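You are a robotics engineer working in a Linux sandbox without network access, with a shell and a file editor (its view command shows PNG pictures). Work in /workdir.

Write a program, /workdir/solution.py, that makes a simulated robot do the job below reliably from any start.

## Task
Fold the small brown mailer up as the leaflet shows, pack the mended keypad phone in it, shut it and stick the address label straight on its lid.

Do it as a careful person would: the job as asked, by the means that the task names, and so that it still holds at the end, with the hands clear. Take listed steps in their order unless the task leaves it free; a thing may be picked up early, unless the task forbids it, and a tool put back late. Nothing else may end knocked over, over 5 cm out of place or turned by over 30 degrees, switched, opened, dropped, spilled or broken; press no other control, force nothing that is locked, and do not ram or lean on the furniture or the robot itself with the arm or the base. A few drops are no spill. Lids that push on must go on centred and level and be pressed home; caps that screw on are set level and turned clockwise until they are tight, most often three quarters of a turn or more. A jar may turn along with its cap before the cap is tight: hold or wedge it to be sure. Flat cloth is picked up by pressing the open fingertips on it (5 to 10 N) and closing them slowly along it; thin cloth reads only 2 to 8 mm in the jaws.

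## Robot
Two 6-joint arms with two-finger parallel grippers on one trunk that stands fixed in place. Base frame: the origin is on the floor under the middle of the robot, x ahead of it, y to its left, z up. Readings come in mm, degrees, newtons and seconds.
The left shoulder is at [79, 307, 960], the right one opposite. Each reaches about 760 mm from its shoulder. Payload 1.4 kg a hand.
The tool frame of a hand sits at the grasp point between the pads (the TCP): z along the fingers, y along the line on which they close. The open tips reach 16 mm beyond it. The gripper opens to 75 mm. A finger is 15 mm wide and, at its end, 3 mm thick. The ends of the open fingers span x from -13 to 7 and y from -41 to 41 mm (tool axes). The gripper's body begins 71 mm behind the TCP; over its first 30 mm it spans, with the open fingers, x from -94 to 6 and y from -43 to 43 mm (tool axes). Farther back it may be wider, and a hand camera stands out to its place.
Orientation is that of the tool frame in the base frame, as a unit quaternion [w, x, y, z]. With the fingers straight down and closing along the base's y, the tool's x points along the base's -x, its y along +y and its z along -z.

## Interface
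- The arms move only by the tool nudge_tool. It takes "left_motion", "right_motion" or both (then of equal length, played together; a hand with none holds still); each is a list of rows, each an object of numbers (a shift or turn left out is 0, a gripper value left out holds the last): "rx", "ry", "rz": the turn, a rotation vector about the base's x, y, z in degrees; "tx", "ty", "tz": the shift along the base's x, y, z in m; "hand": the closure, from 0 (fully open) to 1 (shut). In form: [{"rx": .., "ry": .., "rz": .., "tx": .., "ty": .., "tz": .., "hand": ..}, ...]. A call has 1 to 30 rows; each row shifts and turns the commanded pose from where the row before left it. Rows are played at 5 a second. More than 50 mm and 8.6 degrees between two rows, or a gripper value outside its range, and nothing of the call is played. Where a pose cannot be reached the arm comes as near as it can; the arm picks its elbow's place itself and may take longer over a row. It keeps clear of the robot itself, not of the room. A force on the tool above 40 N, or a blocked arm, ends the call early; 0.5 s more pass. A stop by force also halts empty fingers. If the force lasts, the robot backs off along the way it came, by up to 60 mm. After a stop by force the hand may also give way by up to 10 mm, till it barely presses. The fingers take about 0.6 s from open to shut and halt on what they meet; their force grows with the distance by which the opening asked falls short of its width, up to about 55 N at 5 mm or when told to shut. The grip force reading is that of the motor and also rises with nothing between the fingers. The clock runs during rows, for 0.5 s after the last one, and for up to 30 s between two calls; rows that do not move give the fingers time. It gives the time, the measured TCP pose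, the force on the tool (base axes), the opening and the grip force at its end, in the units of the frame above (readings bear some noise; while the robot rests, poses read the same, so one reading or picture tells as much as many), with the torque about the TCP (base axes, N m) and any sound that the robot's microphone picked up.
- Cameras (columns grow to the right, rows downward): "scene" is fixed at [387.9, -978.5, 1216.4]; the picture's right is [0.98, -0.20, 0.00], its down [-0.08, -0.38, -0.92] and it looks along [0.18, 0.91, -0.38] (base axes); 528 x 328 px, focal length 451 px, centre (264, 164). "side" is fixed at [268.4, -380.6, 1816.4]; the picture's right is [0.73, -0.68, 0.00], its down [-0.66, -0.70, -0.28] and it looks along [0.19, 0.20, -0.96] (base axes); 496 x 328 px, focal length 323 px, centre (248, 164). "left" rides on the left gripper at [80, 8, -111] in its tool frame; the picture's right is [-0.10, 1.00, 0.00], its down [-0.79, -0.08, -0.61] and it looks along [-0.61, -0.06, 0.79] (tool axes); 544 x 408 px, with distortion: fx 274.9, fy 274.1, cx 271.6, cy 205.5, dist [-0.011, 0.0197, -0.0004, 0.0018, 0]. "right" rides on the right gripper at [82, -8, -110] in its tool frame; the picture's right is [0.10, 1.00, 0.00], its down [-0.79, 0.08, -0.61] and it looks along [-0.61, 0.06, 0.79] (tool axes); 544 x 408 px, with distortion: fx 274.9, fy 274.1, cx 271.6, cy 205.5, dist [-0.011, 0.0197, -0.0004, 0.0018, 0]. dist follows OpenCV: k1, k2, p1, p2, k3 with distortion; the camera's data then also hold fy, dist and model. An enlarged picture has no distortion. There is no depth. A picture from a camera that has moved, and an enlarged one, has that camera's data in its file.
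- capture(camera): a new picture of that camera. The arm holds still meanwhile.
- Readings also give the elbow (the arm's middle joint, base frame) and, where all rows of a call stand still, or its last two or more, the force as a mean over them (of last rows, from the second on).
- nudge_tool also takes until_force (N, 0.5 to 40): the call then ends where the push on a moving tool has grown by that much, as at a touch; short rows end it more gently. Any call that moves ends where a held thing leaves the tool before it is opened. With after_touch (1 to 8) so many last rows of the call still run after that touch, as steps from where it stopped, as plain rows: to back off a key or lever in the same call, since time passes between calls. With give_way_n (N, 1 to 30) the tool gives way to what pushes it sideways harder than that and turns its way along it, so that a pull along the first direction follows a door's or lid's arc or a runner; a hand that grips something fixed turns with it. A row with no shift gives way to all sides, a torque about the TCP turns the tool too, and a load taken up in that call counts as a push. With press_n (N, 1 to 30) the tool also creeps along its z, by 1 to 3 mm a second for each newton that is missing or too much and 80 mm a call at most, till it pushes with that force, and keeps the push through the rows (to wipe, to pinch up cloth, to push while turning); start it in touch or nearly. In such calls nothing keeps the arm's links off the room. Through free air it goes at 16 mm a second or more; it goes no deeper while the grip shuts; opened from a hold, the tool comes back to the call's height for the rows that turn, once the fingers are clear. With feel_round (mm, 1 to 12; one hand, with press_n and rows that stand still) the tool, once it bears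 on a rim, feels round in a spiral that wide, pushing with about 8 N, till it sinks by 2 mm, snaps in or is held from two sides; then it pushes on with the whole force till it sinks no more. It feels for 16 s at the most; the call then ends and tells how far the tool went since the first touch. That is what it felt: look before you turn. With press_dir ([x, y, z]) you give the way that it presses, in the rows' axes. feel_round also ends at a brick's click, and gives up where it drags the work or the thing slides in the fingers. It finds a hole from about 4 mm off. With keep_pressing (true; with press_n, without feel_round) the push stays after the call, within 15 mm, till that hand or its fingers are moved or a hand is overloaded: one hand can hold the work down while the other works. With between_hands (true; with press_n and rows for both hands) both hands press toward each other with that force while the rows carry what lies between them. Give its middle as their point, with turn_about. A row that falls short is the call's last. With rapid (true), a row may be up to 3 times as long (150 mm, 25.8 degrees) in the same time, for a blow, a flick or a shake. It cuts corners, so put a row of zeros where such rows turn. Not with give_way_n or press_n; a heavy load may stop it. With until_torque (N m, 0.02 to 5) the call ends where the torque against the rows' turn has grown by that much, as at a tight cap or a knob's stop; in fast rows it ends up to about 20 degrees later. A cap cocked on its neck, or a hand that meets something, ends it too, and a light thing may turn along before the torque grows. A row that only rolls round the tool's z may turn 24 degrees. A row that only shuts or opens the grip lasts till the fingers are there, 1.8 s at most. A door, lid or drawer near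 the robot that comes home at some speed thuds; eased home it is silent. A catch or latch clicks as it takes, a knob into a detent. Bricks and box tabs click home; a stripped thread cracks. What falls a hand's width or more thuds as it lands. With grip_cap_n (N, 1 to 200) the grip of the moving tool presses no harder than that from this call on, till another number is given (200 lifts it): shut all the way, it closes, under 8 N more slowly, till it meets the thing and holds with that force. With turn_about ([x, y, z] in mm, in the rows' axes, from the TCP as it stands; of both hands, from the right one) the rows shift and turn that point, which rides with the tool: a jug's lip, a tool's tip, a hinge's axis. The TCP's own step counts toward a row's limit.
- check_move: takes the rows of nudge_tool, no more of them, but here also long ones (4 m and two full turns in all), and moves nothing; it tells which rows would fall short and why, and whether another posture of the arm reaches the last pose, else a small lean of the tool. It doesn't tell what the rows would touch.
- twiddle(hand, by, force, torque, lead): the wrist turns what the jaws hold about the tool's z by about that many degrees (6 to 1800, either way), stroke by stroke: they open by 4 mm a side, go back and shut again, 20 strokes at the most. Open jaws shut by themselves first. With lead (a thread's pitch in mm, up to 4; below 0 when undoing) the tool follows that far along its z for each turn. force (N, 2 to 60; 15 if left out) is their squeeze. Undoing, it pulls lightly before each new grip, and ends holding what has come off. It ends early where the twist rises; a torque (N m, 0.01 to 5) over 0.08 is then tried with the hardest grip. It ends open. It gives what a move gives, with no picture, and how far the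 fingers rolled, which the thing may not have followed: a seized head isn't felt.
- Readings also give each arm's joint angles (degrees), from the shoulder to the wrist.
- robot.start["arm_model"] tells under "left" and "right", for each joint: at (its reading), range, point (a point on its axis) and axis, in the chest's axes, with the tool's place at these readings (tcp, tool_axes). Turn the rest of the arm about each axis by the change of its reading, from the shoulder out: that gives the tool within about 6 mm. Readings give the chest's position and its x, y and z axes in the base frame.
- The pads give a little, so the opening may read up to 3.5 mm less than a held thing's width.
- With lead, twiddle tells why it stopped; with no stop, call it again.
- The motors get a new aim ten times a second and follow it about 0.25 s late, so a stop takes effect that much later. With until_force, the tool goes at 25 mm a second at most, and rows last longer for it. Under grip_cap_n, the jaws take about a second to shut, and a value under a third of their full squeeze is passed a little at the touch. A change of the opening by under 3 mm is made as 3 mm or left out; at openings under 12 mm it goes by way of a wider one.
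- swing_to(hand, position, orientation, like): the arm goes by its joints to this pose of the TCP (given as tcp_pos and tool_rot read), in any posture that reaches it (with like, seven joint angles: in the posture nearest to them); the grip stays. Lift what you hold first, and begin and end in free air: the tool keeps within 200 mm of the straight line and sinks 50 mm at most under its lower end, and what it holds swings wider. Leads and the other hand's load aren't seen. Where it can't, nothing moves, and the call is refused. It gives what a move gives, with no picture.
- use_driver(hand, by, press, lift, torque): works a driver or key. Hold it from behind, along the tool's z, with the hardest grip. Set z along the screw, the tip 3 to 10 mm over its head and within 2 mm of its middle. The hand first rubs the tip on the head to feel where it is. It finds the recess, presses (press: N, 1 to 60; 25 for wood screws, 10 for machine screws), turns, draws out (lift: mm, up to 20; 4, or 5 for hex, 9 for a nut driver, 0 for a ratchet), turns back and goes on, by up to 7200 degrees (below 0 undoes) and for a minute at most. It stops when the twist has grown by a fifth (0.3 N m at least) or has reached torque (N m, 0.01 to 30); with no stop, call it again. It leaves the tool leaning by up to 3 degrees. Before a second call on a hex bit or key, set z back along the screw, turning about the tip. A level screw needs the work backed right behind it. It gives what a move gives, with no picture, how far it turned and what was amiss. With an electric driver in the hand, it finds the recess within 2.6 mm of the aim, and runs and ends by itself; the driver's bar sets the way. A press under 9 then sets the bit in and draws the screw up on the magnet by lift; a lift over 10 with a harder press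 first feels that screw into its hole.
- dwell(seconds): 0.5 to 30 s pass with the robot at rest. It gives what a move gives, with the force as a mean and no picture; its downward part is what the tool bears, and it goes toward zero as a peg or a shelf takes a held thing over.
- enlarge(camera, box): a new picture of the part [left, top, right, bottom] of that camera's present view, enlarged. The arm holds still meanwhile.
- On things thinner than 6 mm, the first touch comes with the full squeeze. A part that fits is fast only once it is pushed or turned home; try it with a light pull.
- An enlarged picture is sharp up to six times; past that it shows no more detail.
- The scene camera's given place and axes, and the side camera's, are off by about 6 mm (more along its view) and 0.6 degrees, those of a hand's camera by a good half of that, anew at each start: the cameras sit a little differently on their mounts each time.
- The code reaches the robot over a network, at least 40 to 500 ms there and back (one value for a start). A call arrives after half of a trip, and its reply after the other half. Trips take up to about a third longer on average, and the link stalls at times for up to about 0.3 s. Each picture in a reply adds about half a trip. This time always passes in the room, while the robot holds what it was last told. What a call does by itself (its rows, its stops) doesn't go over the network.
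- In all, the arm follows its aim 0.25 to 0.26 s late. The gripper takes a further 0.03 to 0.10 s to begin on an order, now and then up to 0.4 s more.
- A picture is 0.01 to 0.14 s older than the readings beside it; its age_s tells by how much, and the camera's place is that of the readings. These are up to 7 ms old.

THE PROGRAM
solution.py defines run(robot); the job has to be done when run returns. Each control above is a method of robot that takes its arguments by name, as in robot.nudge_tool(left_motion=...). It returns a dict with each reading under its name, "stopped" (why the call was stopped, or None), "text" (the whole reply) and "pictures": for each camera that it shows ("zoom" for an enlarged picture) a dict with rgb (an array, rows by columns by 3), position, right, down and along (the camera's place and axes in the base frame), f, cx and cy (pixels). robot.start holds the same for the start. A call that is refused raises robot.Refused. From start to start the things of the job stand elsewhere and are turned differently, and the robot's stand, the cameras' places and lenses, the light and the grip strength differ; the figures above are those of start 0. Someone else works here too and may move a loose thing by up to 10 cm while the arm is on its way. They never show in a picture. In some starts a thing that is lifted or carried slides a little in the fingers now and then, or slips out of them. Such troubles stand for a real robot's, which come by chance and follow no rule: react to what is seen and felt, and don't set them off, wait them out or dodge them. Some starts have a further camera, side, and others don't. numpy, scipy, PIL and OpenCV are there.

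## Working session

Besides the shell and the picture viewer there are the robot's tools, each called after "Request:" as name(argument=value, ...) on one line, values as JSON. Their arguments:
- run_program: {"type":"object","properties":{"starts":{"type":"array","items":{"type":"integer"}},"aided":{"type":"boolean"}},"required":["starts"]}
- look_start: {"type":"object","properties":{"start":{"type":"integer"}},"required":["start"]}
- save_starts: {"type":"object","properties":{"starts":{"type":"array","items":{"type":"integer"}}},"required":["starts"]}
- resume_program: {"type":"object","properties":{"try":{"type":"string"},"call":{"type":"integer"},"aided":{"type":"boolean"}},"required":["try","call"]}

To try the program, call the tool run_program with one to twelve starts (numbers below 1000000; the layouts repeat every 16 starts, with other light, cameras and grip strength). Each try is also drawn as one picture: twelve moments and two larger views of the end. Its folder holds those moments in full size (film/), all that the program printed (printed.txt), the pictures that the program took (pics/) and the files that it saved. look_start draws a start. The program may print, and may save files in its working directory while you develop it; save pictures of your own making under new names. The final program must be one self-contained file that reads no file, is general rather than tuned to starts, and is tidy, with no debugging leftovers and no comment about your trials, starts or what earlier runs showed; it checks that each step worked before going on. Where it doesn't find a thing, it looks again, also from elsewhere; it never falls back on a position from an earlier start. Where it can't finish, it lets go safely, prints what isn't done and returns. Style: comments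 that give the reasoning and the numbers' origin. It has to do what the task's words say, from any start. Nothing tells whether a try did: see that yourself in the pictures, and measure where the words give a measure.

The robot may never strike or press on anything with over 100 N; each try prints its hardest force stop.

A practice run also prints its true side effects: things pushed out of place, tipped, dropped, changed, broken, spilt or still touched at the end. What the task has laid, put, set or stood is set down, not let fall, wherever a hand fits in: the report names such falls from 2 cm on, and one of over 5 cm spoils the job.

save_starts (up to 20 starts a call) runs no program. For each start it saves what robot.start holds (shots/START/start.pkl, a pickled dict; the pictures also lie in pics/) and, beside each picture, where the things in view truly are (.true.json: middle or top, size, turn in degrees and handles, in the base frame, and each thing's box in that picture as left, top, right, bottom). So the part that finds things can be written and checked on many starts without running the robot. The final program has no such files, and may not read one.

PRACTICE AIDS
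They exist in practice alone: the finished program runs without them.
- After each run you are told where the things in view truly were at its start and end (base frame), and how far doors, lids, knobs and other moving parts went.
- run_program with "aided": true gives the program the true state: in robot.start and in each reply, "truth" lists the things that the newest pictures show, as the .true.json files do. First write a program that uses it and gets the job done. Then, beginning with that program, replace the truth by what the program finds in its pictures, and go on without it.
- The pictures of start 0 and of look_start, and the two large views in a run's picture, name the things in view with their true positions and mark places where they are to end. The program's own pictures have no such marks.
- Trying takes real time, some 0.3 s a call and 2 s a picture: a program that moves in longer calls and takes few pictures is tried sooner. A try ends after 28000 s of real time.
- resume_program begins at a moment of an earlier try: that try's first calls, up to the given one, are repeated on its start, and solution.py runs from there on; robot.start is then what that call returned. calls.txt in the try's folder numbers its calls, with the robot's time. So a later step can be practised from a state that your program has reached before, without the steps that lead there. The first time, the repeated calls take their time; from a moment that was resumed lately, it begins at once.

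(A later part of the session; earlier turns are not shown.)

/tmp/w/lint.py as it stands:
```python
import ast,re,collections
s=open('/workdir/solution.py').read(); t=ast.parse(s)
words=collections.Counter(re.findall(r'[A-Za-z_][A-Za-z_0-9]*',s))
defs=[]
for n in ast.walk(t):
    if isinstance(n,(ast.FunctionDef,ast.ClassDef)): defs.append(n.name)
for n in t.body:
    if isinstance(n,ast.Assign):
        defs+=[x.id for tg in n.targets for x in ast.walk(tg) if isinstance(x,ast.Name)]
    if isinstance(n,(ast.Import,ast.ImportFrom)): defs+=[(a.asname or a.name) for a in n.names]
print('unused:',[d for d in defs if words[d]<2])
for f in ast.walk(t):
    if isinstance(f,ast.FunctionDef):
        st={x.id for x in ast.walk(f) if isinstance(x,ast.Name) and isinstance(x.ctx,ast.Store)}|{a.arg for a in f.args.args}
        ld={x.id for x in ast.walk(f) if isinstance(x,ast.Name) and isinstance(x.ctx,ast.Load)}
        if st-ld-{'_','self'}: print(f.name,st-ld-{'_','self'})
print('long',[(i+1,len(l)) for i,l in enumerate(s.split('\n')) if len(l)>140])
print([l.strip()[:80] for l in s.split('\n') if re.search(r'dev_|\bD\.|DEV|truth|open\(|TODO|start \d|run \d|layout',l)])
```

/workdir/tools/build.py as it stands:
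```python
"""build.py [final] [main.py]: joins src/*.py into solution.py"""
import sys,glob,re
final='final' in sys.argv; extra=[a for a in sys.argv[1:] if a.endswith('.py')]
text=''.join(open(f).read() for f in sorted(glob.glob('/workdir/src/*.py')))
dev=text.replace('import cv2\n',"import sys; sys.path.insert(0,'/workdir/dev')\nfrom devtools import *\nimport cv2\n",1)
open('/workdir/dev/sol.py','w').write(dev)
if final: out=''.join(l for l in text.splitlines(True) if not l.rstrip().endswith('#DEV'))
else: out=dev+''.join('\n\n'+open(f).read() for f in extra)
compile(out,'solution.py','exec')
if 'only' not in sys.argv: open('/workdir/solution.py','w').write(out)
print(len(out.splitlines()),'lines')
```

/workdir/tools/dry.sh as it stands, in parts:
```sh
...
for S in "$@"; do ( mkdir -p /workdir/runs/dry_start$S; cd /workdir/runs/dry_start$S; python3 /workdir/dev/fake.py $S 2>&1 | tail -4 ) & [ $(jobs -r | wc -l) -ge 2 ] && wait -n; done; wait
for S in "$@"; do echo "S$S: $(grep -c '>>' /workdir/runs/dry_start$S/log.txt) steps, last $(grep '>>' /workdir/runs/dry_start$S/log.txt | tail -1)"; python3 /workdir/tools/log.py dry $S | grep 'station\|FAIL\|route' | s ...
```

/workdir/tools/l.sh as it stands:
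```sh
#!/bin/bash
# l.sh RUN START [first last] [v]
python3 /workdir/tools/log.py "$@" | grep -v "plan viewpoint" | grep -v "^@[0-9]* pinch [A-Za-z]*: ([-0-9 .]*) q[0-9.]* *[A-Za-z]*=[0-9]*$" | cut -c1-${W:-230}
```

```bash
cd /workdir && for S in 3209 3210; do echo "== $S"; W=400 tools/l.sh 091 $S | grep 'wing \|FAILED' | sed 's/plan [a-zA-Z_ ]*-[0-9]*;//g; s/station [^;]*;/st;/' | cut -c1-170; done
```

```text
== 3209
@132 pinch front:  !limit at 46 N; FAILED stopped in row 12 (right hand): the force on the tool passed its limit at 46 N (the readings are from a; (418 115 -75.) front=11
@154 pinch front:  FAILED the right arm does not reach; (420 116 -75.) Rtop=-4 <Rin=17(12!)> phone found [395.4 414 -0.6];
@272 raise_back:  (401 94 -96.) back=73 <Rin=18(12!)>
@407 fold_wing -1 92 53:  st; way 28; (412 95 -68.) front=75
@418 fold_wing -1 92 53:  (412 95 -68.) Lwing=53
@435 flatten_wing -1:  st; move phone [515 400 0]; !left the tool; FAILED the phone is not in the hand; (412 95 -68.) Lfear=89 phone found [521.9 410 -2.5];
@459 flatten_wing -1:  st; move phone [545 415 0]; phone lies [-0.2 -6.2 0.2]; (412 95 -68.) 
@476 flatten_wing -1:  st; way 25; (390 130 -52.) 
@487 flatten_wing -1:  (389 130 -52.) Lwing=0
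@586 pinch Rin:  st; way 21; (405 126 -88.) 
@610 fold_wing 1 92 53:  st; way 24; (413 101 -79.)  phone found [540.2 409.8 -0.5];
@627 fold_wing 1 92 53:  (412 99 -79.) Rwing=53 phone found [538.6 409.9 -0.2];
@650 flatten_wing 1:  st; way 24; (427 98 -104.) Rwing=50
@661 flatten_wing 1:  (428 93 -103.) Rwing=0
== 3210
@293 fold_wing -1 92 53:  (393 14 -82.) Lbear=77 Lwing=53
@310 flatten_wing -1:  st; move phone [343 310 0]; phone lies [1.5 1 -0.2]; (393 13 -82.) 
@327 flatten_wing -1:  st; way 37; (405 10 -64.) 
@338 flatten_wing -1:  (406 10 -64.) Lwing=0
@459 fold_wing 1 92 53: (405 1 -90.) Rwing=52
@476 flatten_wing 1: (405 1 -90.) Rwing=0
```

```bash
cd /workdir && python3 tools/build.py final && python3 /tmp/w/lint.py; wc -l solution.py; diff <(cat /tmp/final_v3.py) solution.py | head -80
```

```text
2614 lines
unused: ['run']
long []
[]
2614 solution.py
2042,2043c2042,2046
<         """A wing that has got bent forward too early stands in the way of the side wall's top."""
<         return self.fold_wing(side, -10 - 0.7 * self.angles[LETTER[side] + "wing"], 0)
---
>         """A wing that has got bent forward too early stands in the way of the side wall's top.
> 
>         The wrist bends it back to about -24 degrees at most; by KEEPS, that leaves under 14 of a bend of up to 65.
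>         """
>         return self.fold_wing(side, -24, 0)
2382c2385
<             if best[0] <= 2 or len(tried) == 14:
---
>             if best[0] <= 2 or len(tried) >= (14 if best[0] < 25 else 60):
```

Request:
run_program(starts=[4800,4801,4802,4803,4805,4807,4809,4810,4811,4812,4813,4814], aided=false)

```text
start 4800: the program ran to its end; ended at 1374 s after 635 calls; force stops 1, the hardest at 40 N; side effects: none; picture: runs/092_start4800/film.png
truly, at the start (base frame, mm): small brown mailer middle [400.0, -111.0, 741.0], turned -90.0 degrees; mended keypad phone middle [604.0, 136.0, 748.0], turned -133.0 degrees; small brown mailer inside top [404.0, -111.0, 743.0], turned -90.0 degrees; address label middle [486.0, -431.0, 815.0], turned -94.0 degrees; label feeder middle [524.0, -433.0, 777.0], turned -94.0 degrees; small brown mailer right inner wall middle [400.0, -283.0, 741.0], turned to 0.0 degrees (shut 90.0, open 0.0); small brown mailer left inner wall middle [400.0, 61.0, 741.0], turned to 0.0 degrees (shut 90.0, open 0.0); small brown mailer right front ear middle [323.0, -224.0, 741.0], turned to -0.0 degrees (shut 90.0, open 0.0); small brown mailer right wall top middle [400.0, -256.0, 741.0], turned to 0.0 degrees (shut 90.0, open 0.0); small brown mailer left wall top middle [400.0, 34.0, 741.0], turned to 0.0 degrees (shut 90.0, open 0.0); small brown mailer right outer wall middle [400.0, -228.0, 741.0], turned to 0.0 degrees (shut 90.0, open 0.0)
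truly, at the end (base frame, mm): small brown mailer middle [393.0, 7.0, 741.0], turned -84.0 degrees; mended keypad phone middle [392.0, 10.0, 751.0], turned -84.0 degrees; small brown mailer inside top [397.0, 8.0, 743.0], turned -84.0 degrees; address label middle [396.0, -11.0, 789.0], turned -84.0 degrees; small brown mailer left wall top middle [384.0, 97.0, 790.0], turned to 79.5 degrees (shut 90.0, open 0.0); small brown mailer right wall top middle [402.0, -82.0, 790.0], turned to 84.0 degrees (shut 90.0, open 0.0); small brown mailer left front ear middle [353.0, 94.0, 765.0], turned to 89.5 degrees (shut 90.0, open 0.0); label feeder middle [524.0, -433.0, 777.0], turned -94.0 degrees; small brown mailer left outer wall middle [384.0, 100.0, 766.0], turned to 89.5 degrees (shut 90.0, open 0.0); small brown mailer right front ear middle [371.0, -85.0, 765.0], turned to 89.4 degrees (shut 90.0, open 0.0); small brown mailer left inner wall middle [385.0, 93.0, 767.0], turned to 99.5 degrees (shut 90.0, open 0.0); small brown mailer left lid wing middle [385.0, 89.0, 770.0], turned to 88.7 degrees (shut 90.0, open 0.0); small brown mailer right outer wall middle [402.0, -86.0, 766.0], turned to 89.4 degrees (shut 90.0, open 0.0); small brown mailer left back ear middle [414.0, 100.0, 764.0], turned to 89.5 degrees (shut 90.0, open 0.0); small brown mailer right inner wall middle [401.0, -79.0, 767.0], turned to 95.1 degrees (shut 90.0, open 0.0); small brown mailer right lid wing middle [401.0, -75.0, 770.0], turned to 88.7 degrees (shut 90.0, open 0.0)
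truly, parts that move: small brown mailer right inner wall turns from 90 (shut) to 0 (open) degrees: 0 at the start, 0 to 102.1 on the way, 95.1 at the end; small brown mailer left inner wall turns from 90 (shut) to 0 (open) degrees: 0 at the start, 0 to 124.7 on the way, 99.5 at the end; small brown mailer right front ear turns from 90 (shut) to 0 (open) degrees: -0 at the start, -16.4 to 143.2 on the way, 89.4 at the end; small brown mailer right wall top turns from 90 (shut) to 0 (open) degrees: 0 at the start, -0.1 to 98.5 on the way, 84 at the end; small brown mailer left wall top turns from 90 (shut) to 0 (open) degrees: 0 at the start, -0.1 to 81.3 on the way, 79.5 at the end; small brown mailer right outer wall turns from 90 (shut) to 0 (open) degrees: 0 at the start, -0.1 to 90.7 on the way, 89.4 at the end; small brown mailer front wall turns from 90 (shut) to 0 (open) degrees: 0 at the start, 0 to 141.9 on the way, 89.2 at the end; small brown mailer right back ear turns from 90 (shut) to 0 (open) degrees: 0 at the start, -0.1 to 145.3 on the way, 89.5 at the end
Looking again: stopped in row 3 (left hand): the force on the tool passed its limit at 40 N
Done.

start 4801: the program ran to its end; ended at 1365 s after 562 calls; force stops 0; side effects: none; picture: runs/092_start4801/film.png
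truly, at the start (base frame, mm): small brown mailer middle [451.0, -70.0, 741.0], turned -163.0 degrees; mended keypad phone middle [386.0, 216.0, 748.0], turned 10.0 degrees; small brown mailer inside top [452.0, -74.0, 743.0], turned -163.0 degrees; address label middle [596.0, -310.0, 815.0], turned -122.0 degrees; small brown mailer right front ear middle [320.0, -30.0, 741.0], turned to -0.0 degrees (shut 90.0, open 0.0); small brown mailer front wall middle [428.0, 4.0, 741.0], turned to 0.0 degrees (shut 90.0, open 0.0); small brown mailer right wall top middle [312.0, -113.0, 741.0], turned to -0.0 degrees (shut 90.0, open 0.0); small brown mailer right outer wall middle [339.0, -105.0, 741.0], turned to -0.0 degrees (shut 90.0, open 0.0); small brown mailer right inner wall middle [287.0, -120.0, 741.0], turned to -0.0 degrees (shut 90.0, open 0.0); small brown mailer right back ear middle [365.0, -177.0, 741.0], turned to 0.0 degrees (shut 90.0, open 0.0); small brown mailer left front ear middle [537.0, 36.0, 741.0], turned to -0.0 degrees (shut 90.0, open 0.0); small brown mailer back wall middle [474.0, -145.0, 741.0], turned to -0.0 degrees (shut 90.0, open 0.0); small brown mailer left outer wall middle [563.0, -36.0, 741.0], turned to -0.0 degrees (shut 90.0, open 0.0); small brown mailer right lid wing middle [402.0, -248.0, 741.0], turned to 0.0 degrees (shut 90.0, open 0.0); small brown mailer left wall top middle [590.0, -28.0, 741.0], turned to 0.0 degrees (shut 90.0, open 0.0); small brown mailer left inner wall middle [615.0, -21.0, 741.0], turned to 0.0 degrees (shut 90.0, open 0.0)
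truly, at the end (base frame, mm): small brown mailer middle [427.0, -11.0, 741.0], turned -95.0 degrees; mended keypad phone middle [426.0, -9.0, 751.0], turned 86.0 degrees; small brown mailer inside top [431.0, -11.0, 743.0], turned -95.0 degrees; address label middle [426.0, -34.0, 789.0], turned -95.0 degrees; small brown mailer right wall top middle [420.0, -101.0, 790.0], turned to 79.6 degrees (shut 90.0, open 0.0); small brown mailer right front ear middle [389.0, -98.0, 765.0], turned to 89.5 degrees (shut 90.0, open 0.0); small brown mailer right outer wall middle [420.0, -104.0, 766.0], turned to 89.5 degrees (shut 90.0, open 0.0); small brown mailer right inner wall middle [420.0, -97.0, 767.0], turned to 99.4 degrees (shut 90.0, open 0.0); small brown mailer right lid wing middle [420.0, -93.0, 770.0], turned to 88.7 degrees (shut 90.0, open 0.0); small brown mailer left wall top middle [435.0, 79.0, 790.0], turned to 77.9 degrees (shut 90.0, open 0.0); small brown mailer left front ear middle [404.0, 81.0, 765.0], turned to 89.5 degrees (shut 90.0, open 0.0); small brown mailer right back ear middle [450.0, -103.0, 764.0], turned to 89.5 degrees (shut 90.0, open 0.0); small brown mailer left outer wall middle [435.0, 82.0, 766.0], turned to 89.5 degrees (shut 90.0, open 0.0); small brown mailer left inner wall middle [434.0, 75.0, 767.0], turned to 101.0 degrees (shut 90.0, open 0.0); small brown mailer left lid wing middle [434.0, 71.0, 770.0], turned to 88.7 degrees (shut 90.0, open 0.0); small brown mailer left back ear middle [465.0, 76.0, 764.0], turned to 89.5 degrees (shut 90.0, open 0.0)
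truly, parts that move: small brown mailer right front ear turns from 90 (shut) to 0 (open) degrees: -0 at the start, -16.1 to 143.1 on the way, 89.5 at the end; small brown mailer front wall turns from 90 (shut) to 0 (open) degrees: 0 at the start, -0.2 to 141.9 on the way, 89.2 at the end; small brown mailer right wall top turns from 90 (shut) to 0 (open) degrees: -0 at the start, -0.4 to 82.2 on the way, 79.6 at the end; small brown mailer right outer wall turns from 90 (shut) to 0 (open) degrees: -0 at the start, -0.1 to 90.7 on the way, 89.5 at the end; small brown mailer right inner wall turns from 90 (shut) to 0 (open) degrees: -0 at the start, -0 to 131.7 on the way, 99.4 at the end; small brown mailer right back ear turns from 90 (shut) to 0 (open) degrees: 0 at the start, 0 to 145.3 on the way, 89.5 at the end; small brown mailer left front ear turns from 90 (shut) to 0 (open) degrees: -0 at the start, -16.1 to 145.1 on the way, 89.5 at the end; small brown mailer back wall turns from 90 (shut) to 0 (open) degrees: -0 at the start, -0 to 128.5 on the way, 91.3 at the end
Done.

start 4802: the program ran to its end; ended at 1620 s after 672 calls; force stops 0; side effects: none; picture: runs/092_start4802/film.png
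truly, at the start (base frame, mm): small brown mailer middle [384.0, 17.0, 741.0], turned 117.0 degrees; mended keypad phone middle [402.0, 242.0, 748.0], turned -157.0 degrees; small brown mailer inside top [380.0, 15.0, 743.0], turned 117.0 degrees; address label middle [354.0, -321.0, 815.0], turned -101.0 degrees; small brown mailer left lid wing middle [289.0, -142.0, 741.0], turned to 0.0 degrees (shut 90.0, open 0.0); small brown mailer left back ear middle [366.0, -119.0, 741.0], turned to 0.0 degrees (shut 90.0, open 0.0); small brown mailer lid middle [246.0, -52.0, 741.0], turned to -0.0 degrees (shut 90.0, open 0.0); small brown mailer back wall middle [314.0, -18.0, 741.0], turned to -0.0 degrees (shut 90.0, open 0.0); small brown mailer left outer wall middle [436.0, -88.0, 741.0], turned to -0.0 degrees (shut 90.0, open 0.0); small brown mailer tuck flap middle [181.0, -85.0, 741.0], turned to -0.0 degrees (shut 90.0, open 0.0); small brown mailer left wall top middle [449.0, -113.0, 741.0], turned to 0.0 degrees (shut 90.0, open 0.0); small brown mailer left inner wall middle [461.0, -136.0, 741.0], turned to 0.0 degrees (shut 90.0, open 0.0); label feeder middle [391.0, -328.0, 777.0], turned -101.0 degrees; small brown mailer right lid wing middle [200.0, 36.0, 741.0], turned to 0.0 degrees (shut 90.0, open 0.0); small brown mailer left front ear middle [503.0, -50.0, 741.0], turned to -0.0 degrees (shut 90.0, open 0.0); small brown mailer right back ear middle [264.0, 84.0, 741.0], turned to 0.0 degrees (shut 90.0, open 0.0)
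truly, at the end (base frame, mm): small brown mailer middle [422.0, 57.0, 741.0], turned -79.0 degrees; mended keypad phone middle [418.0, 56.0, 751.0], turned 102.0 degrees; small brown mailer inside top [425.0, 58.0, 743.0], turned -79.0 degrees; address label middle [425.0, 37.0, 789.0], turned -79.0 degrees; label feeder middle [391.0, -328.0, 777.0], turned -101.0 degrees; small brown mailer left wall top middle [404.0, 145.0, 790.0], turned to 77.6 degrees (shut 90.0, open 0.0); small brown mailer left front ear middle [373.0, 139.0, 765.0], turned to 89.5 degrees (shut 90.0, open 0.0); small brown mailer left outer wall middle [403.0, 148.0, 766.0], turned to 89.6 degrees (shut 90.0, open 0.0); small brown mailer left inner wall middle [404.0, 142.0, 767.0], turned to 101.3 degrees (shut 90.0, open 0.0); small brown mailer left lid wing middle [405.0, 138.0, 770.0], turned to 88.7 degrees (shut 90.0, open 0.0); small brown mailer left back ear middle [433.0, 151.0, 764.0], turned to 89.5 degrees (shut 90.0, open 0.0); small brown mailer right front ear middle [409.0, -38.0, 765.0], turned to 89.5 degrees (shut 90.0, open 0.0); small brown mailer right wall top middle [440.0, -32.0, 790.0], turned to 81.4 degrees (shut 90.0, open 0.0); small brown mailer right outer wall middle [440.0, -35.0, 766.0], turned to 89.5 degrees (shut 90.0, open 0.0); small brown mailer right inner wall middle [439.0, -28.0, 767.0], turned to 97.6 degrees (shut 90.0, open 0.0); small brown mailer right lid wing middle [438.0, -24.0, 770.0], turned to 88.7 degrees (shut 90.0, open 0.0)
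truly, parts that move: small brown mailer left lid wing turns from 90 (shut) to 0 (open) degrees: 0 at the start, -8.2 to 145.6 on the way, 88.7 at the end; small brown mailer left back ear turns from 90 (shut) to 0 (open) degrees: 0 at the start, 0 to 147 on the way, 89.5 at the end; small brown mailer lid turns from 90 (shut) to 0 (open) degrees: -0 at the start, -14.5 to 91.3 on the way, 91.2 at the end; small brown mailer back wall turns from 90 (shut) to 0 (open) degrees: -0 at the start, -0.1 to 126.1 on the way, 91.3 at the end; small brown mailer left outer wall turns from 90 (shut) to 0 (open) degrees: -0 at the start, -0.2 to 90.6 on the way, 89.6 at the end; small brown mailer tuck flap turns from 90 (shut) to 0 (open) degrees: -0 at the start, -13.2 to 126.7 on the way, 88.2 at the end; small brown mailer left wall top turns from 90 (shut) to 0 (open) degrees: 0 at the start, 0 to 79.6 on the way, 77.6 at the end; small brown mailer left inner wall turns from 90 (shut) to 0 (open) degrees: 0 at the start, 0 to 126.2 on the way, 101.3 at the end
Done.

start 4803: the program ran to its end; ended at 1555 s after 695 calls; force stops 0; side effects: none; picture: runs/092_start4803/film.png
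truly, at the start (base frame, mm): small brown mailer middle [346.0, -104.0, 741.0], turned 108.0 degrees; mended keypad phone middle [341.0, 186.0, 748.0], turned 172.0 degrees; small brown mailer inside top [343.0, -105.0, 743.0], turned 108.0 degrees; address label middle [389.0, -367.0, 815.0], turned -98.0 degrees; small brown mailer right wall top middle [302.0, 34.0, 741.0], turned to 0.0 degrees (shut 90.0, open 0.0); small brown mailer right inner wall middle [294.0, 60.0, 741.0], turned to 0.0 degrees (shut 90.0, open 0.0); small brown mailer right outer wall middle [310.0, 8.0, 741.0], turned to -0.0 degrees (shut 90.0, open 0.0); small brown mailer right back ear middle [239.0, -20.0, 741.0], turned to 0.0 degrees (shut 90.0, open 0.0); small brown mailer right front ear middle [385.0, 27.0, 741.0], turned to -0.0 degrees (shut 90.0, open 0.0); small brown mailer right lid wing middle [168.0, -57.0, 741.0], turned to 0.0 degrees (shut 90.0, open 0.0); small brown mailer back wall middle [272.0, -128.0, 741.0], turned to -0.0 degrees (shut 90.0, open 0.0); small brown mailer front wall middle [420.0, -80.0, 741.0], turned to 0.0 degrees (shut 90.0, open 0.0); small brown mailer lid middle [199.0, -151.0, 741.0], turned to -0.0 degrees (shut 90.0, open 0.0); small brown mailer tuck flap middle [130.0, -174.0, 741.0], turned to -0.0 degrees (shut 90.0, open 0.0); label feeder middle [427.0, -372.0, 777.0], turned -98.0 degrees; small brown mailer left back ear middle [308.0, -235.0, 741.0], turned to 0.0 degrees (shut 90.0, open 0.0)
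truly, at the end (base frame, mm): small brown mailer middle [399.0, 1.0, 741.0], turned -90.0 degrees; mended keypad phone middle [392.0, -2.0, 751.0], turned 89.0 degrees; small brown mailer inside top [403.0, 1.0, 743.0], turned -90.0 degrees; address label middle [401.0, -18.0, 789.0], turned -90.0 degrees; label feeder middle [427.0, -372.0, 777.0], turned -98.0 degrees; small brown mailer left wall top middle [399.0, 92.0, 790.0], turned to 79.4 degrees (shut 90.0, open 0.0); small brown mailer right wall top middle [399.0, -89.0, 790.0], turned to 82.4 degrees (shut 90.0, open 0.0); small brown mailer left front ear middle [368.0, 92.0, 765.0], turned to 89.5 degrees (shut 90.0, open 0.0); small brown mailer left outer wall middle [399.0, 95.0, 766.0], turned to 89.5 degrees (shut 90.0, open 0.0); small brown mailer right front ear middle [368.0, -89.0, 765.0], turned to 89.5 degrees (shut 90.0, open 0.0); small brown mailer right outer wall middle [399.0, -92.0, 766.0], turned to 89.5 degrees (shut 90.0, open 0.0); small brown mailer left inner wall middle [399.0, 88.0, 767.0], turned to 99.6 degrees (shut 90.0, open 0.0); small brown mailer left lid wing middle [399.0, 84.0, 770.0], turned to 88.7 degrees (shut 90.0, open 0.0); small brown mailer right inner wall middle [399.0, -85.0, 767.0], turned to 96.6 degrees (shut 90.0, open 0.0); small brown mailer right lid wing middle [399.0, -81.0, 770.0], turned to 88.7 degrees (shut 90.0, open 0.0); small brown mailer left back ear middle [430.0, 92.0, 764.0], turned to 89.5 degrees (shut 90.0, open 0.0)
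truly, parts that move: small brown mailer right wall top turns from 90 (shut) to 0 (open) degrees: 0 at the start, -0.6 to 87.6 on the way, 82.4 at the end; small brown mailer right inner wall turns from 90 (shut) to 0 (open) degrees: 0 at the start, 0 to 111.1 on the way, 96.6 at the end; small brown mailer right outer wall turns from 90 (shut) to 0 (open) degrees: -0 at the start, -0.1 to 90.6 on the way, 89.5 at the end; small brown mailer right back ear turns from 90 (shut) to 0 (open) degrees: 0 at the start, 0 to 141.1 on the way, 89.5 at the end; small brown mailer right front ear turns from 90 (shut) to 0 (open) degrees: -0 at the start, -6.4 to 139.6 on the way, 89.5 at the end; small brown mailer right lid wing turns from 90 (shut) to 0 (open) degrees: 0 at the start, -11.1 to 143.9 on the way, 88.7 at the end; small brown mailer back wall turns from 90 (shut) to 0 (open) degrees: -0 at the start, -0 to 130.8 on the way, 91.3 at the end; small brown mailer front wall turns from 90 (shut) to 0 (open) degrees: 0 at the start, -0.1 to 137.6 on the way, 89.2 at the end
Done.

start 4805: the program ran to its end; ended at 1299 s after 562 calls; force stops 0; side effects: none; picture: runs/092_start4805/film.png
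truly, at the start (base frame, mm): small brown mailer middle [496.0, -34.0, 741.0], turned -54.0 degrees; mended keypad phone middle [360.0, 221.0, 748.0], turned 146.0 degrees; small brown mailer inside top [500.0, -32.0, 743.0], turned -54.0 degrees; address label middle [480.0, -381.0, 815.0], turned -72.0 degrees; label feeder middle [516.0, -370.0, 777.0], turned -72.0 degrees; small brown mailer left inner wall middle [395.0, 104.0, 741.0], turned to 0.0 degrees (shut 90.0, open 0.0); small brown mailer left wall top middle [411.0, 83.0, 741.0], turned to 0.0 degrees (shut 90.0, open 0.0); small brown mailer left back ear middle [491.0, 103.0, 741.0], turned to 0.0 degrees (shut 90.0, open 0.0)
truly, at the end (base frame, mm): small brown mailer middle [419.0, -13.0, 741.0], turned -88.0 degrees; mended keypad phone middle [413.0, -17.0, 751.0], turned 92.0 degrees; small brown mailer inside top [423.0, -13.0, 743.0], turned -88.0 degrees; address label middle [422.0, -31.0, 789.0], turned -88.0 degrees; label feeder middle [516.0, -370.0, 777.0], turned -72.0 degrees; small brown mailer right wall top middle [423.0, -103.0, 790.0], turned to 81.2 degrees (shut 90.0, open 0.0); small brown mailer left wall top middle [416.0, 77.0, 790.0], turned to 78.4 degrees (shut 90.0, open 0.0); small brown mailer right front ear middle [392.0, -104.0, 764.0], turned to 89.5 degrees (shut 90.0, open 0.0); small brown mailer left front ear middle [385.0, 76.0, 764.0], turned to 89.5 degrees (shut 90.0, open 0.0); small brown mailer right outer wall middle [423.0, -106.0, 766.0], turned to 89.5 degrees (shut 90.0, open 0.0); small brown mailer left outer wall middle [416.0, 81.0, 766.0], turned to 89.5 degrees (shut 90.0, open 0.0); small brown mailer right inner wall middle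 [423.0, -99.0, 767.0], turned to 97.9 degrees (shut 90.0, open 0.0); small brown mailer right lid wing middle [422.0, -95.0, 770.0], turned to 88.7 degrees (shut 90.0, open 0.0); small brown mailer left inner wall middle [416.0, 74.0, 767.0], turned to 100.6 degrees (shut 90.0, open 0.0); small brown mailer left lid wing middle [416.0, 69.0, 770.0], turned to 88.7 degrees (shut 90.0, open 0.0); small brown mailer left back ear middle [446.0, 78.0, 764.0], turned to 89.5 degrees (shut 90.0, open 0.0)
truly, parts that move: small brown mailer left inner wall turns from 90 (shut) to 0 (open) degrees: 0 at the start, 0 to 127.8 on the way, 100.6 at the end; small brown mailer left wall top turns from 90 (shut) to 0 (open) degrees: 0 at the start, 0 to 80.5 on the way, 78.4 at the end; small brown mailer left back ear turns from 90 (shut) to 0 (open) degrees: 0 at the start, 0 to 142.1 on the way, 89.5 at the end; small brown mailer front wall turns from 90 (shut) to 0 (open) degrees: 0 at the start, 0 to 137.8 on the way, 89.3 at the end; small brown mailer left outer wall turns from 90 (shut) to 0 (open) degrees: 0 at the start, -0.1 to 90.6 on the way, 89.5 at the end; small brown mailer left front ear turns from 90 (shut) to 0 (open) degrees: -0 at the start, -6.8 to 154.2 on the way, 89.5 at the end; small brown mailer right front ear turns from 90 (shut) to 0 (open) degrees: -0 at the start, -6.8 to 148.9 on the way, 89.5 at the end; small brown mailer left lid wing turns from 90 (shut) to 0 (open) degrees: 0 at the start, -8.3 to 144.3 on the way, 88.7 at the end
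Done.

start 4807: the program ran to its end; ended at 1607 s after 634 calls; force stops 0; side effects: none; picture: runs/092_start4807/film.png
truly, at the start (base frame, mm): small brown mailer middle [355.0, 56.0, 741.0], turned 58.0 degrees; mended keypad phone middle [546.0, 286.0, 748.0], turned -52.0 degrees; small brown mailer inside top [351.0, 58.0, 743.0], turned 58.0 degrees; address label middle [309.0, -272.0, 815.0], turned -115.0 degrees; small brown mailer left wall top middle [277.0, -67.0, 741.0], turned to 0.0 degrees (shut 90.0, open 0.0); small brown mailer left inner wall middle [263.0, -90.0, 741.0], turned to 0.0 degrees (shut 90.0, open 0.0); small brown mailer left outer wall middle [292.0, -44.0, 741.0], turned to 0.0 degrees (shut 90.0, open 0.0); small brown mailer left back ear middle [229.0, 1.0, 741.0], turned to 0.0 degrees (shut 90.0, open 0.0); small brown mailer left front ear middle [359.0, -81.0, 741.0], turned to -0.0 degrees (shut 90.0, open 0.0); small brown mailer left lid wing middle [170.0, 55.0, 741.0], turned to 0.0 degrees (shut 90.0, open 0.0); small brown mailer back wall middle [289.0, 97.0, 741.0], turned to -0.0 degrees (shut 90.0, open 0.0); small brown mailer front wall middle [420.0, 14.0, 741.0], turned to 0.0 degrees (shut 90.0, open 0.0); label feeder middle [344.0, -288.0, 777.0], turned -115.0 degrees; small brown mailer lid middle [224.0, 138.0, 741.0], turned to -0.0 degrees (shut 90.0, open 0.0); small brown mailer tuck flap middle [163.0, 177.0, 741.0], turned to 0.0 degrees (shut 90.0, open 0.0); small brown mailer right outer wall middle [418.0, 155.0, 741.0], turned to -0.0 degrees (shut 90.0, open 0.0)
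truly, at the end (base frame, mm): small brown mailer middle [406.0, 14.0, 741.0], turned -86.0 degrees; mended keypad phone middle [401.0, 12.0, 751.0], turned -87.0 degrees; small brown mailer inside top [410.0, 15.0, 743.0], turned -86.0 degrees; address label middle [410.0, -2.0, 789.0], turned -86.0 degrees; label feeder middle [344.0, -288.0, 777.0], turned -115.0 degrees; small brown mailer left wall top middle [400.0, 104.0, 790.0], turned to 78.3 degrees (shut 90.0, open 0.0); small brown mailer right wall top middle [413.0, -76.0, 790.0], turned to 76.6 degrees (shut 90.0, open 0.0); small brown mailer left front ear middle [369.0, 102.0, 765.0], turned to 89.5 degrees (shut 90.0, open 0.0); small brown mailer left outer wall middle [400.0, 108.0, 766.0], turned to 89.5 degrees (shut 90.0, open 0.0); small brown mailer right front ear middle [382.0, -78.0, 765.0], turned to 89.5 degrees (shut 90.0, open 0.0); small brown mailer left inner wall middle [400.0, 101.0, 767.0], turned to 100.7 degrees (shut 90.0, open 0.0); small brown mailer left lid wing middle [400.0, 97.0, 770.0], turned to 88.7 degrees (shut 90.0, open 0.0); small brown mailer right outer wall middle [413.0, -79.0, 766.0], turned to 89.6 degrees (shut 90.0, open 0.0); small brown mailer left back ear middle [430.0, 106.0, 764.0], turned to 89.5 degrees (shut 90.0, open 0.0); small brown mailer right inner wall middle [413.0, -72.0, 768.0], turned to 102.3 degrees (shut 90.0, open 0.0); small brown mailer right lid wing middle [412.0, -68.0, 770.0], turned to 88.7 degrees (shut 90.0, open 0.0)
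truly, parts that move: small brown mailer left wall top turns from 90 (shut) to 0 (open) degrees: 0 at the start, 0 to 80.4 on the way, 78.3 at the end; small brown mailer left inner wall turns from 90 (shut) to 0 (open) degrees: 0 at the start, 0 to 131 on the way, 100.7 at the end; small brown mailer left outer wall turns from 90 (shut) to 0 (open) degrees: 0 at the start, -0.1 to 90.7 on the way, 89.5 at the end; small brown mailer left back ear turns from 90 (shut) to 0 (open) degrees: 0 at the start, 0 to 144.3 on the way, 89.5 at the end; small brown mailer left front ear turns from 90 (shut) to 0 (open) degrees: -0 at the start, -11.5 to 153.4 on the way, 89.5 at the end; small brown mailer left lid wing turns from 90 (shut) to 0 (open) degrees: 0 at the start, -4.3 to 145.6 on the way, 88.7 at the end; small brown mailer back wall turns from 90 (shut) to 0 (open) degrees: -0 at the start, -0 to 128.1 on the way, 91.3 at the end; small brown mailer front wall turns from 90 (shut) to 0 (open) degrees: 0 at the start, 0 to 140 on the way, 89.2 at the end
Done.

start 4809: the program ran to its end; ended at 1759 s after 740 calls; force stops 1, the hardest at 40 N; side effects: none; picture: runs/092_start4809/film.png
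truly, at the start (base frame, mm): small brown mailer middle [444.0, 127.0, 741.0], turned -108.0 degrees; mended keypad phone middle [413.0, 360.0, 748.0], turned -151.0 degrees; small brown mailer inside top [447.0, 126.0, 743.0], turned -108.0 degrees; address label middle [382.0, -178.0, 815.0], turned -95.0 degrees; small brown mailer front wall middle [370.0, 152.0, 741.0], turned to 0.0 degrees (shut 90.0, open 0.0); small brown mailer left front ear middle [406.0, 259.0, 741.0], turned to -0.0 degrees (shut 90.0, open 0.0); small brown mailer left outer wall middle [480.0, 239.0, 741.0], turned to 0.0 degrees (shut 90.0, open 0.0); small brown mailer right front ear middle [335.0, 44.0, 741.0], turned to -0.0 degrees (shut 90.0, open 0.0); small brown mailer left wall top middle [489.0, 265.0, 741.0], turned to 0.0 degrees (shut 90.0, open 0.0); small brown mailer right inner wall middle [390.0, -36.0, 741.0], turned to 0.0 degrees (shut 90.0, open 0.0); small brown mailer right wall top middle [398.0, -10.0, 741.0], turned to 0.0 degrees (shut 90.0, open 0.0); small brown mailer left inner wall middle [497.0, 290.0, 741.0], turned to 0.0 degrees (shut 90.0, open 0.0); small brown mailer right outer wall middle [407.0, 16.0, 741.0], turned to 0.0 degrees (shut 90.0, open 0.0); label feeder middle [420.0, -181.0, 777.0], turned -95.0 degrees; small brown mailer back wall middle [518.0, 103.0, 741.0], turned to -0.0 degrees (shut 90.0, open 0.0); small brown mailer left back ear middle [552.0, 211.0, 741.0], turned to 0.0 degrees (shut 90.0, open 0.0)
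truly, at the end (base frame, mm): small brown mailer middle [427.0, 11.0, 741.0], turned -87.0 degrees; mended keypad phone middle [423.0, 17.0, 751.0], turned 95.0 degrees; small brown mailer inside top [431.0, 11.0, 743.0], turned -87.0 degrees; address label middle [431.0, -9.0, 789.0], turned -88.0 degrees; label feeder middle [420.0, -182.0, 777.0], turned -95.0 degrees; small brown mailer left wall top middle [422.0, 101.0, 790.0], turned to 75.6 degrees (shut 90.0, open 0.0); small brown mailer right wall top middle [431.0, -79.0, 790.0], turned to 77.5 degrees (shut 90.0, open 0.0); small brown mailer left front ear middle [391.0, 99.0, 765.0], turned to 89.5 degrees (shut 90.0, open 0.0); small brown mailer right front ear middle [400.0, -81.0, 765.0], turned to 89.5 degrees (shut 90.0, open 0.0); small brown mailer left outer wall middle [422.0, 104.0, 766.0], turned to 89.6 degrees (shut 90.0, open 0.0); small brown mailer left inner wall middle [422.0, 97.0, 768.0], turned to 103.3 degrees (shut 90.0, open 0.0); small brown mailer left lid wing middle [422.0, 93.0, 770.0], turned to 88.7 degrees (shut 90.0, open 0.0); small brown mailer right outer wall middle [431.0, -83.0, 766.0], turned to 89.6 degrees (shut 90.0, open 0.0); small brown mailer right inner wall middle [431.0, -76.0, 767.0], turned to 101.5 degrees (shut 90.0, open 0.0); small brown mailer right lid wing middle [431.0, -72.0, 770.0], turned to 88.7 degrees (shut 90.0, open 0.0); small brown mailer left back ear middle [452.0, 102.0, 764.0], turned to 89.5 degrees (shut 90.0, open 0.0)
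truly, parts that move: small brown mailer front wall turns from 90 (shut) to 0 (open) degrees: 0 at the start, 0 to 139.8 on the way, 89.1 at the end; small brown mailer left front ear turns from 90 (shut) to 0 (open) degrees: -0 at the start, -11 to 147.2 on the way, 89.5 at the end; small brown mailer left outer wall turns from 90 (shut) to 0 (open) degrees: 0 at the start, -0.1 to 90.7 on the way, 89.6 at the end; small brown mailer right front ear turns from 90 (shut) to 0 (open) degrees: -0 at the start, -11 to 147.3 on the way, 89.5 at the end; small brown mailer left wall top turns from 90 (shut) to 0 (open) degrees: 0 at the start, -0.1 to 79.3 on the way, 75.6 at the end; small brown mailer right inner wall turns from 90 (shut) to 0 (open) degrees: 0 at the start, 0 to 128.5 on the way, 101.5 at the end; small brown mailer right wall top turns from 90 (shut) to 0 (open) degrees: 0 at the start, -0.1 to 79.4 on the way, 77.5 at the end; small brown mailer left inner wall turns from 90 (shut) to 0 (open) degrees: 0 at the start, -0.1 to 126.8 on the way, 103.3 at the end
Looking again: the right arm does not reach
Looking again: stopped in row 6 (right hand): the force on the tool passed its limit at 40 N
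Done.

start 4810: the program ran to its end; ended at 1277 s after 555 calls; force stops 0; side effects: none; picture: runs/092_start4810/film.png
truly, at the start (base frame, mm): small brown mailer middle [401.0, 29.0, 741.0], turned -82.0 degrees; mended keypad phone middle [525.0, 246.0, 748.0], turned -43.0 degrees; small brown mailer inside top [405.0, 29.0, 743.0], turned -82.0 degrees; address label middle [524.0, -251.0, 815.0], turned -97.0 degrees; small brown mailer left inner wall middle [376.0, 199.0, 741.0], turned to 0.0 degrees (shut 90.0, open 0.0); label feeder middle [562.0, -256.0, 777.0], turned -97.0 degrees; small brown mailer right inner wall middle [425.0, -141.0, 741.0], turned to 0.0 degrees (shut 90.0, open 0.0); small brown mailer left wall top middle [380.0, 172.0, 741.0], turned to 0.0 degrees (shut 90.0, open 0.0); small brown mailer right front ear middle [341.0, -94.0, 741.0], turned to -0.0 degrees (shut 90.0, open 0.0); small brown mailer left front ear middle [309.0, 130.0, 741.0], turned to -0.0 degrees (shut 90.0, open 0.0); small brown mailer right wall top middle [421.0, -115.0, 741.0], turned to 0.0 degrees (shut 90.0, open 0.0); small brown mailer left outer wall middle [384.0, 145.0, 741.0], turned to 0.0 degrees (shut 90.0, open 0.0); small brown mailer right outer wall middle [417.0, -88.0, 741.0], turned to 0.0 degrees (shut 90.0, open 0.0)
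truly, at the end (base frame, mm): small brown mailer middle [407.0, 9.0, 741.0], turned -89.0 degrees; mended keypad phone middle [407.0, 23.0, 751.0], turned -88.0 degrees; small brown mailer inside top [411.0, 9.0, 743.0], turned -89.0 degrees; address label middle [410.0, -12.0, 789.0], turned -90.0 degrees; small brown mailer left wall top middle [405.0, 99.0, 790.0], turned to 78.3 degrees (shut 90.0, open 0.0); small brown mailer right wall top middle [408.0, -81.0, 790.0], turned to 80.4 degrees (shut 90.0, open 0.0); small brown mailer left front ear middle [374.0, 99.0, 765.0], turned to 89.5 degrees (shut 90.0, open 0.0); small brown mailer left outer wall middle [405.0, 102.0, 766.0], turned to 89.5 degrees (shut 90.0, open 0.0); small brown mailer right front ear middle [377.0, -82.0, 765.0], turned to 89.5 degrees (shut 90.0, open 0.0); small brown mailer left inner wall middle [405.0, 95.0, 767.0], turned to 100.7 degrees (shut 90.0, open 0.0); label feeder middle [562.0, -256.0, 777.0], turned -97.0 degrees; small brown mailer left lid wing middle [405.0, 91.0, 770.0], turned to 88.7 degrees (shut 90.0, open 0.0); small brown mailer right outer wall middle [408.0, -84.0, 766.0], turned to 89.5 degrees (shut 90.0, open 0.0); small brown mailer right inner wall middle [408.0, -77.0, 767.0], turned to 98.6 degrees (shut 90.0, open 0.0); small brown mailer right lid wing middle [408.0, -73.0, 770.0], turned to 88.7 degrees (shut 90.0, open 0.0); small brown mailer left back ear middle [435.0, 100.0, 764.0], turned to 89.5 degrees (shut 90.0, open 0.0)
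truly, parts that move: small brown mailer left inner wall turns from 90 (shut) to 0 (open) degrees: 0 at the start, -0.1 to 136.1 on the way, 100.7 at the end; small brown mailer right inner wall turns from 90 (shut) to 0 (open) degrees: 0 at the start, -0.1 to 106.3 on the way, 98.6 at the end; small brown mailer left wall top turns from 90 (shut) to 0 (open) degrees: 0 at the start, 0 to 80.4 on the way, 78.3 at the end; small brown mailer right front ear turns from 90 (shut) to 0 (open) degrees: -0 at the start, -11.3 to 148.4 on the way, 89.5 at the end; small brown mailer left front ear turns from 90 (shut) to 0 (open) degrees: -0 at the start, -11.3 to 149.4 on the way, 89.5 at the end; small brown mailer right wall top turns from 90 (shut) to 0 (open) degrees: 0 at the start, 0 to 99.1 on the way, 80.4 at the end; small brown mailer left outer wall turns from 90 (shut) to 0 (open) degrees: 0 at the start, -0.1 to 90.6 on the way, 89.5 at the end; small brown mailer right outer wall turns from 90 (shut) to 0 (open) degrees: 0 at the start, -0.1 to 90.8 on the way, 89.5 at the end
Done.

start 4811: the program ran to its end; ended at 1241 s after 583 calls; force stops 1, the hardest at 40 N; side effects: none; picture: runs/092_start4811/film.png
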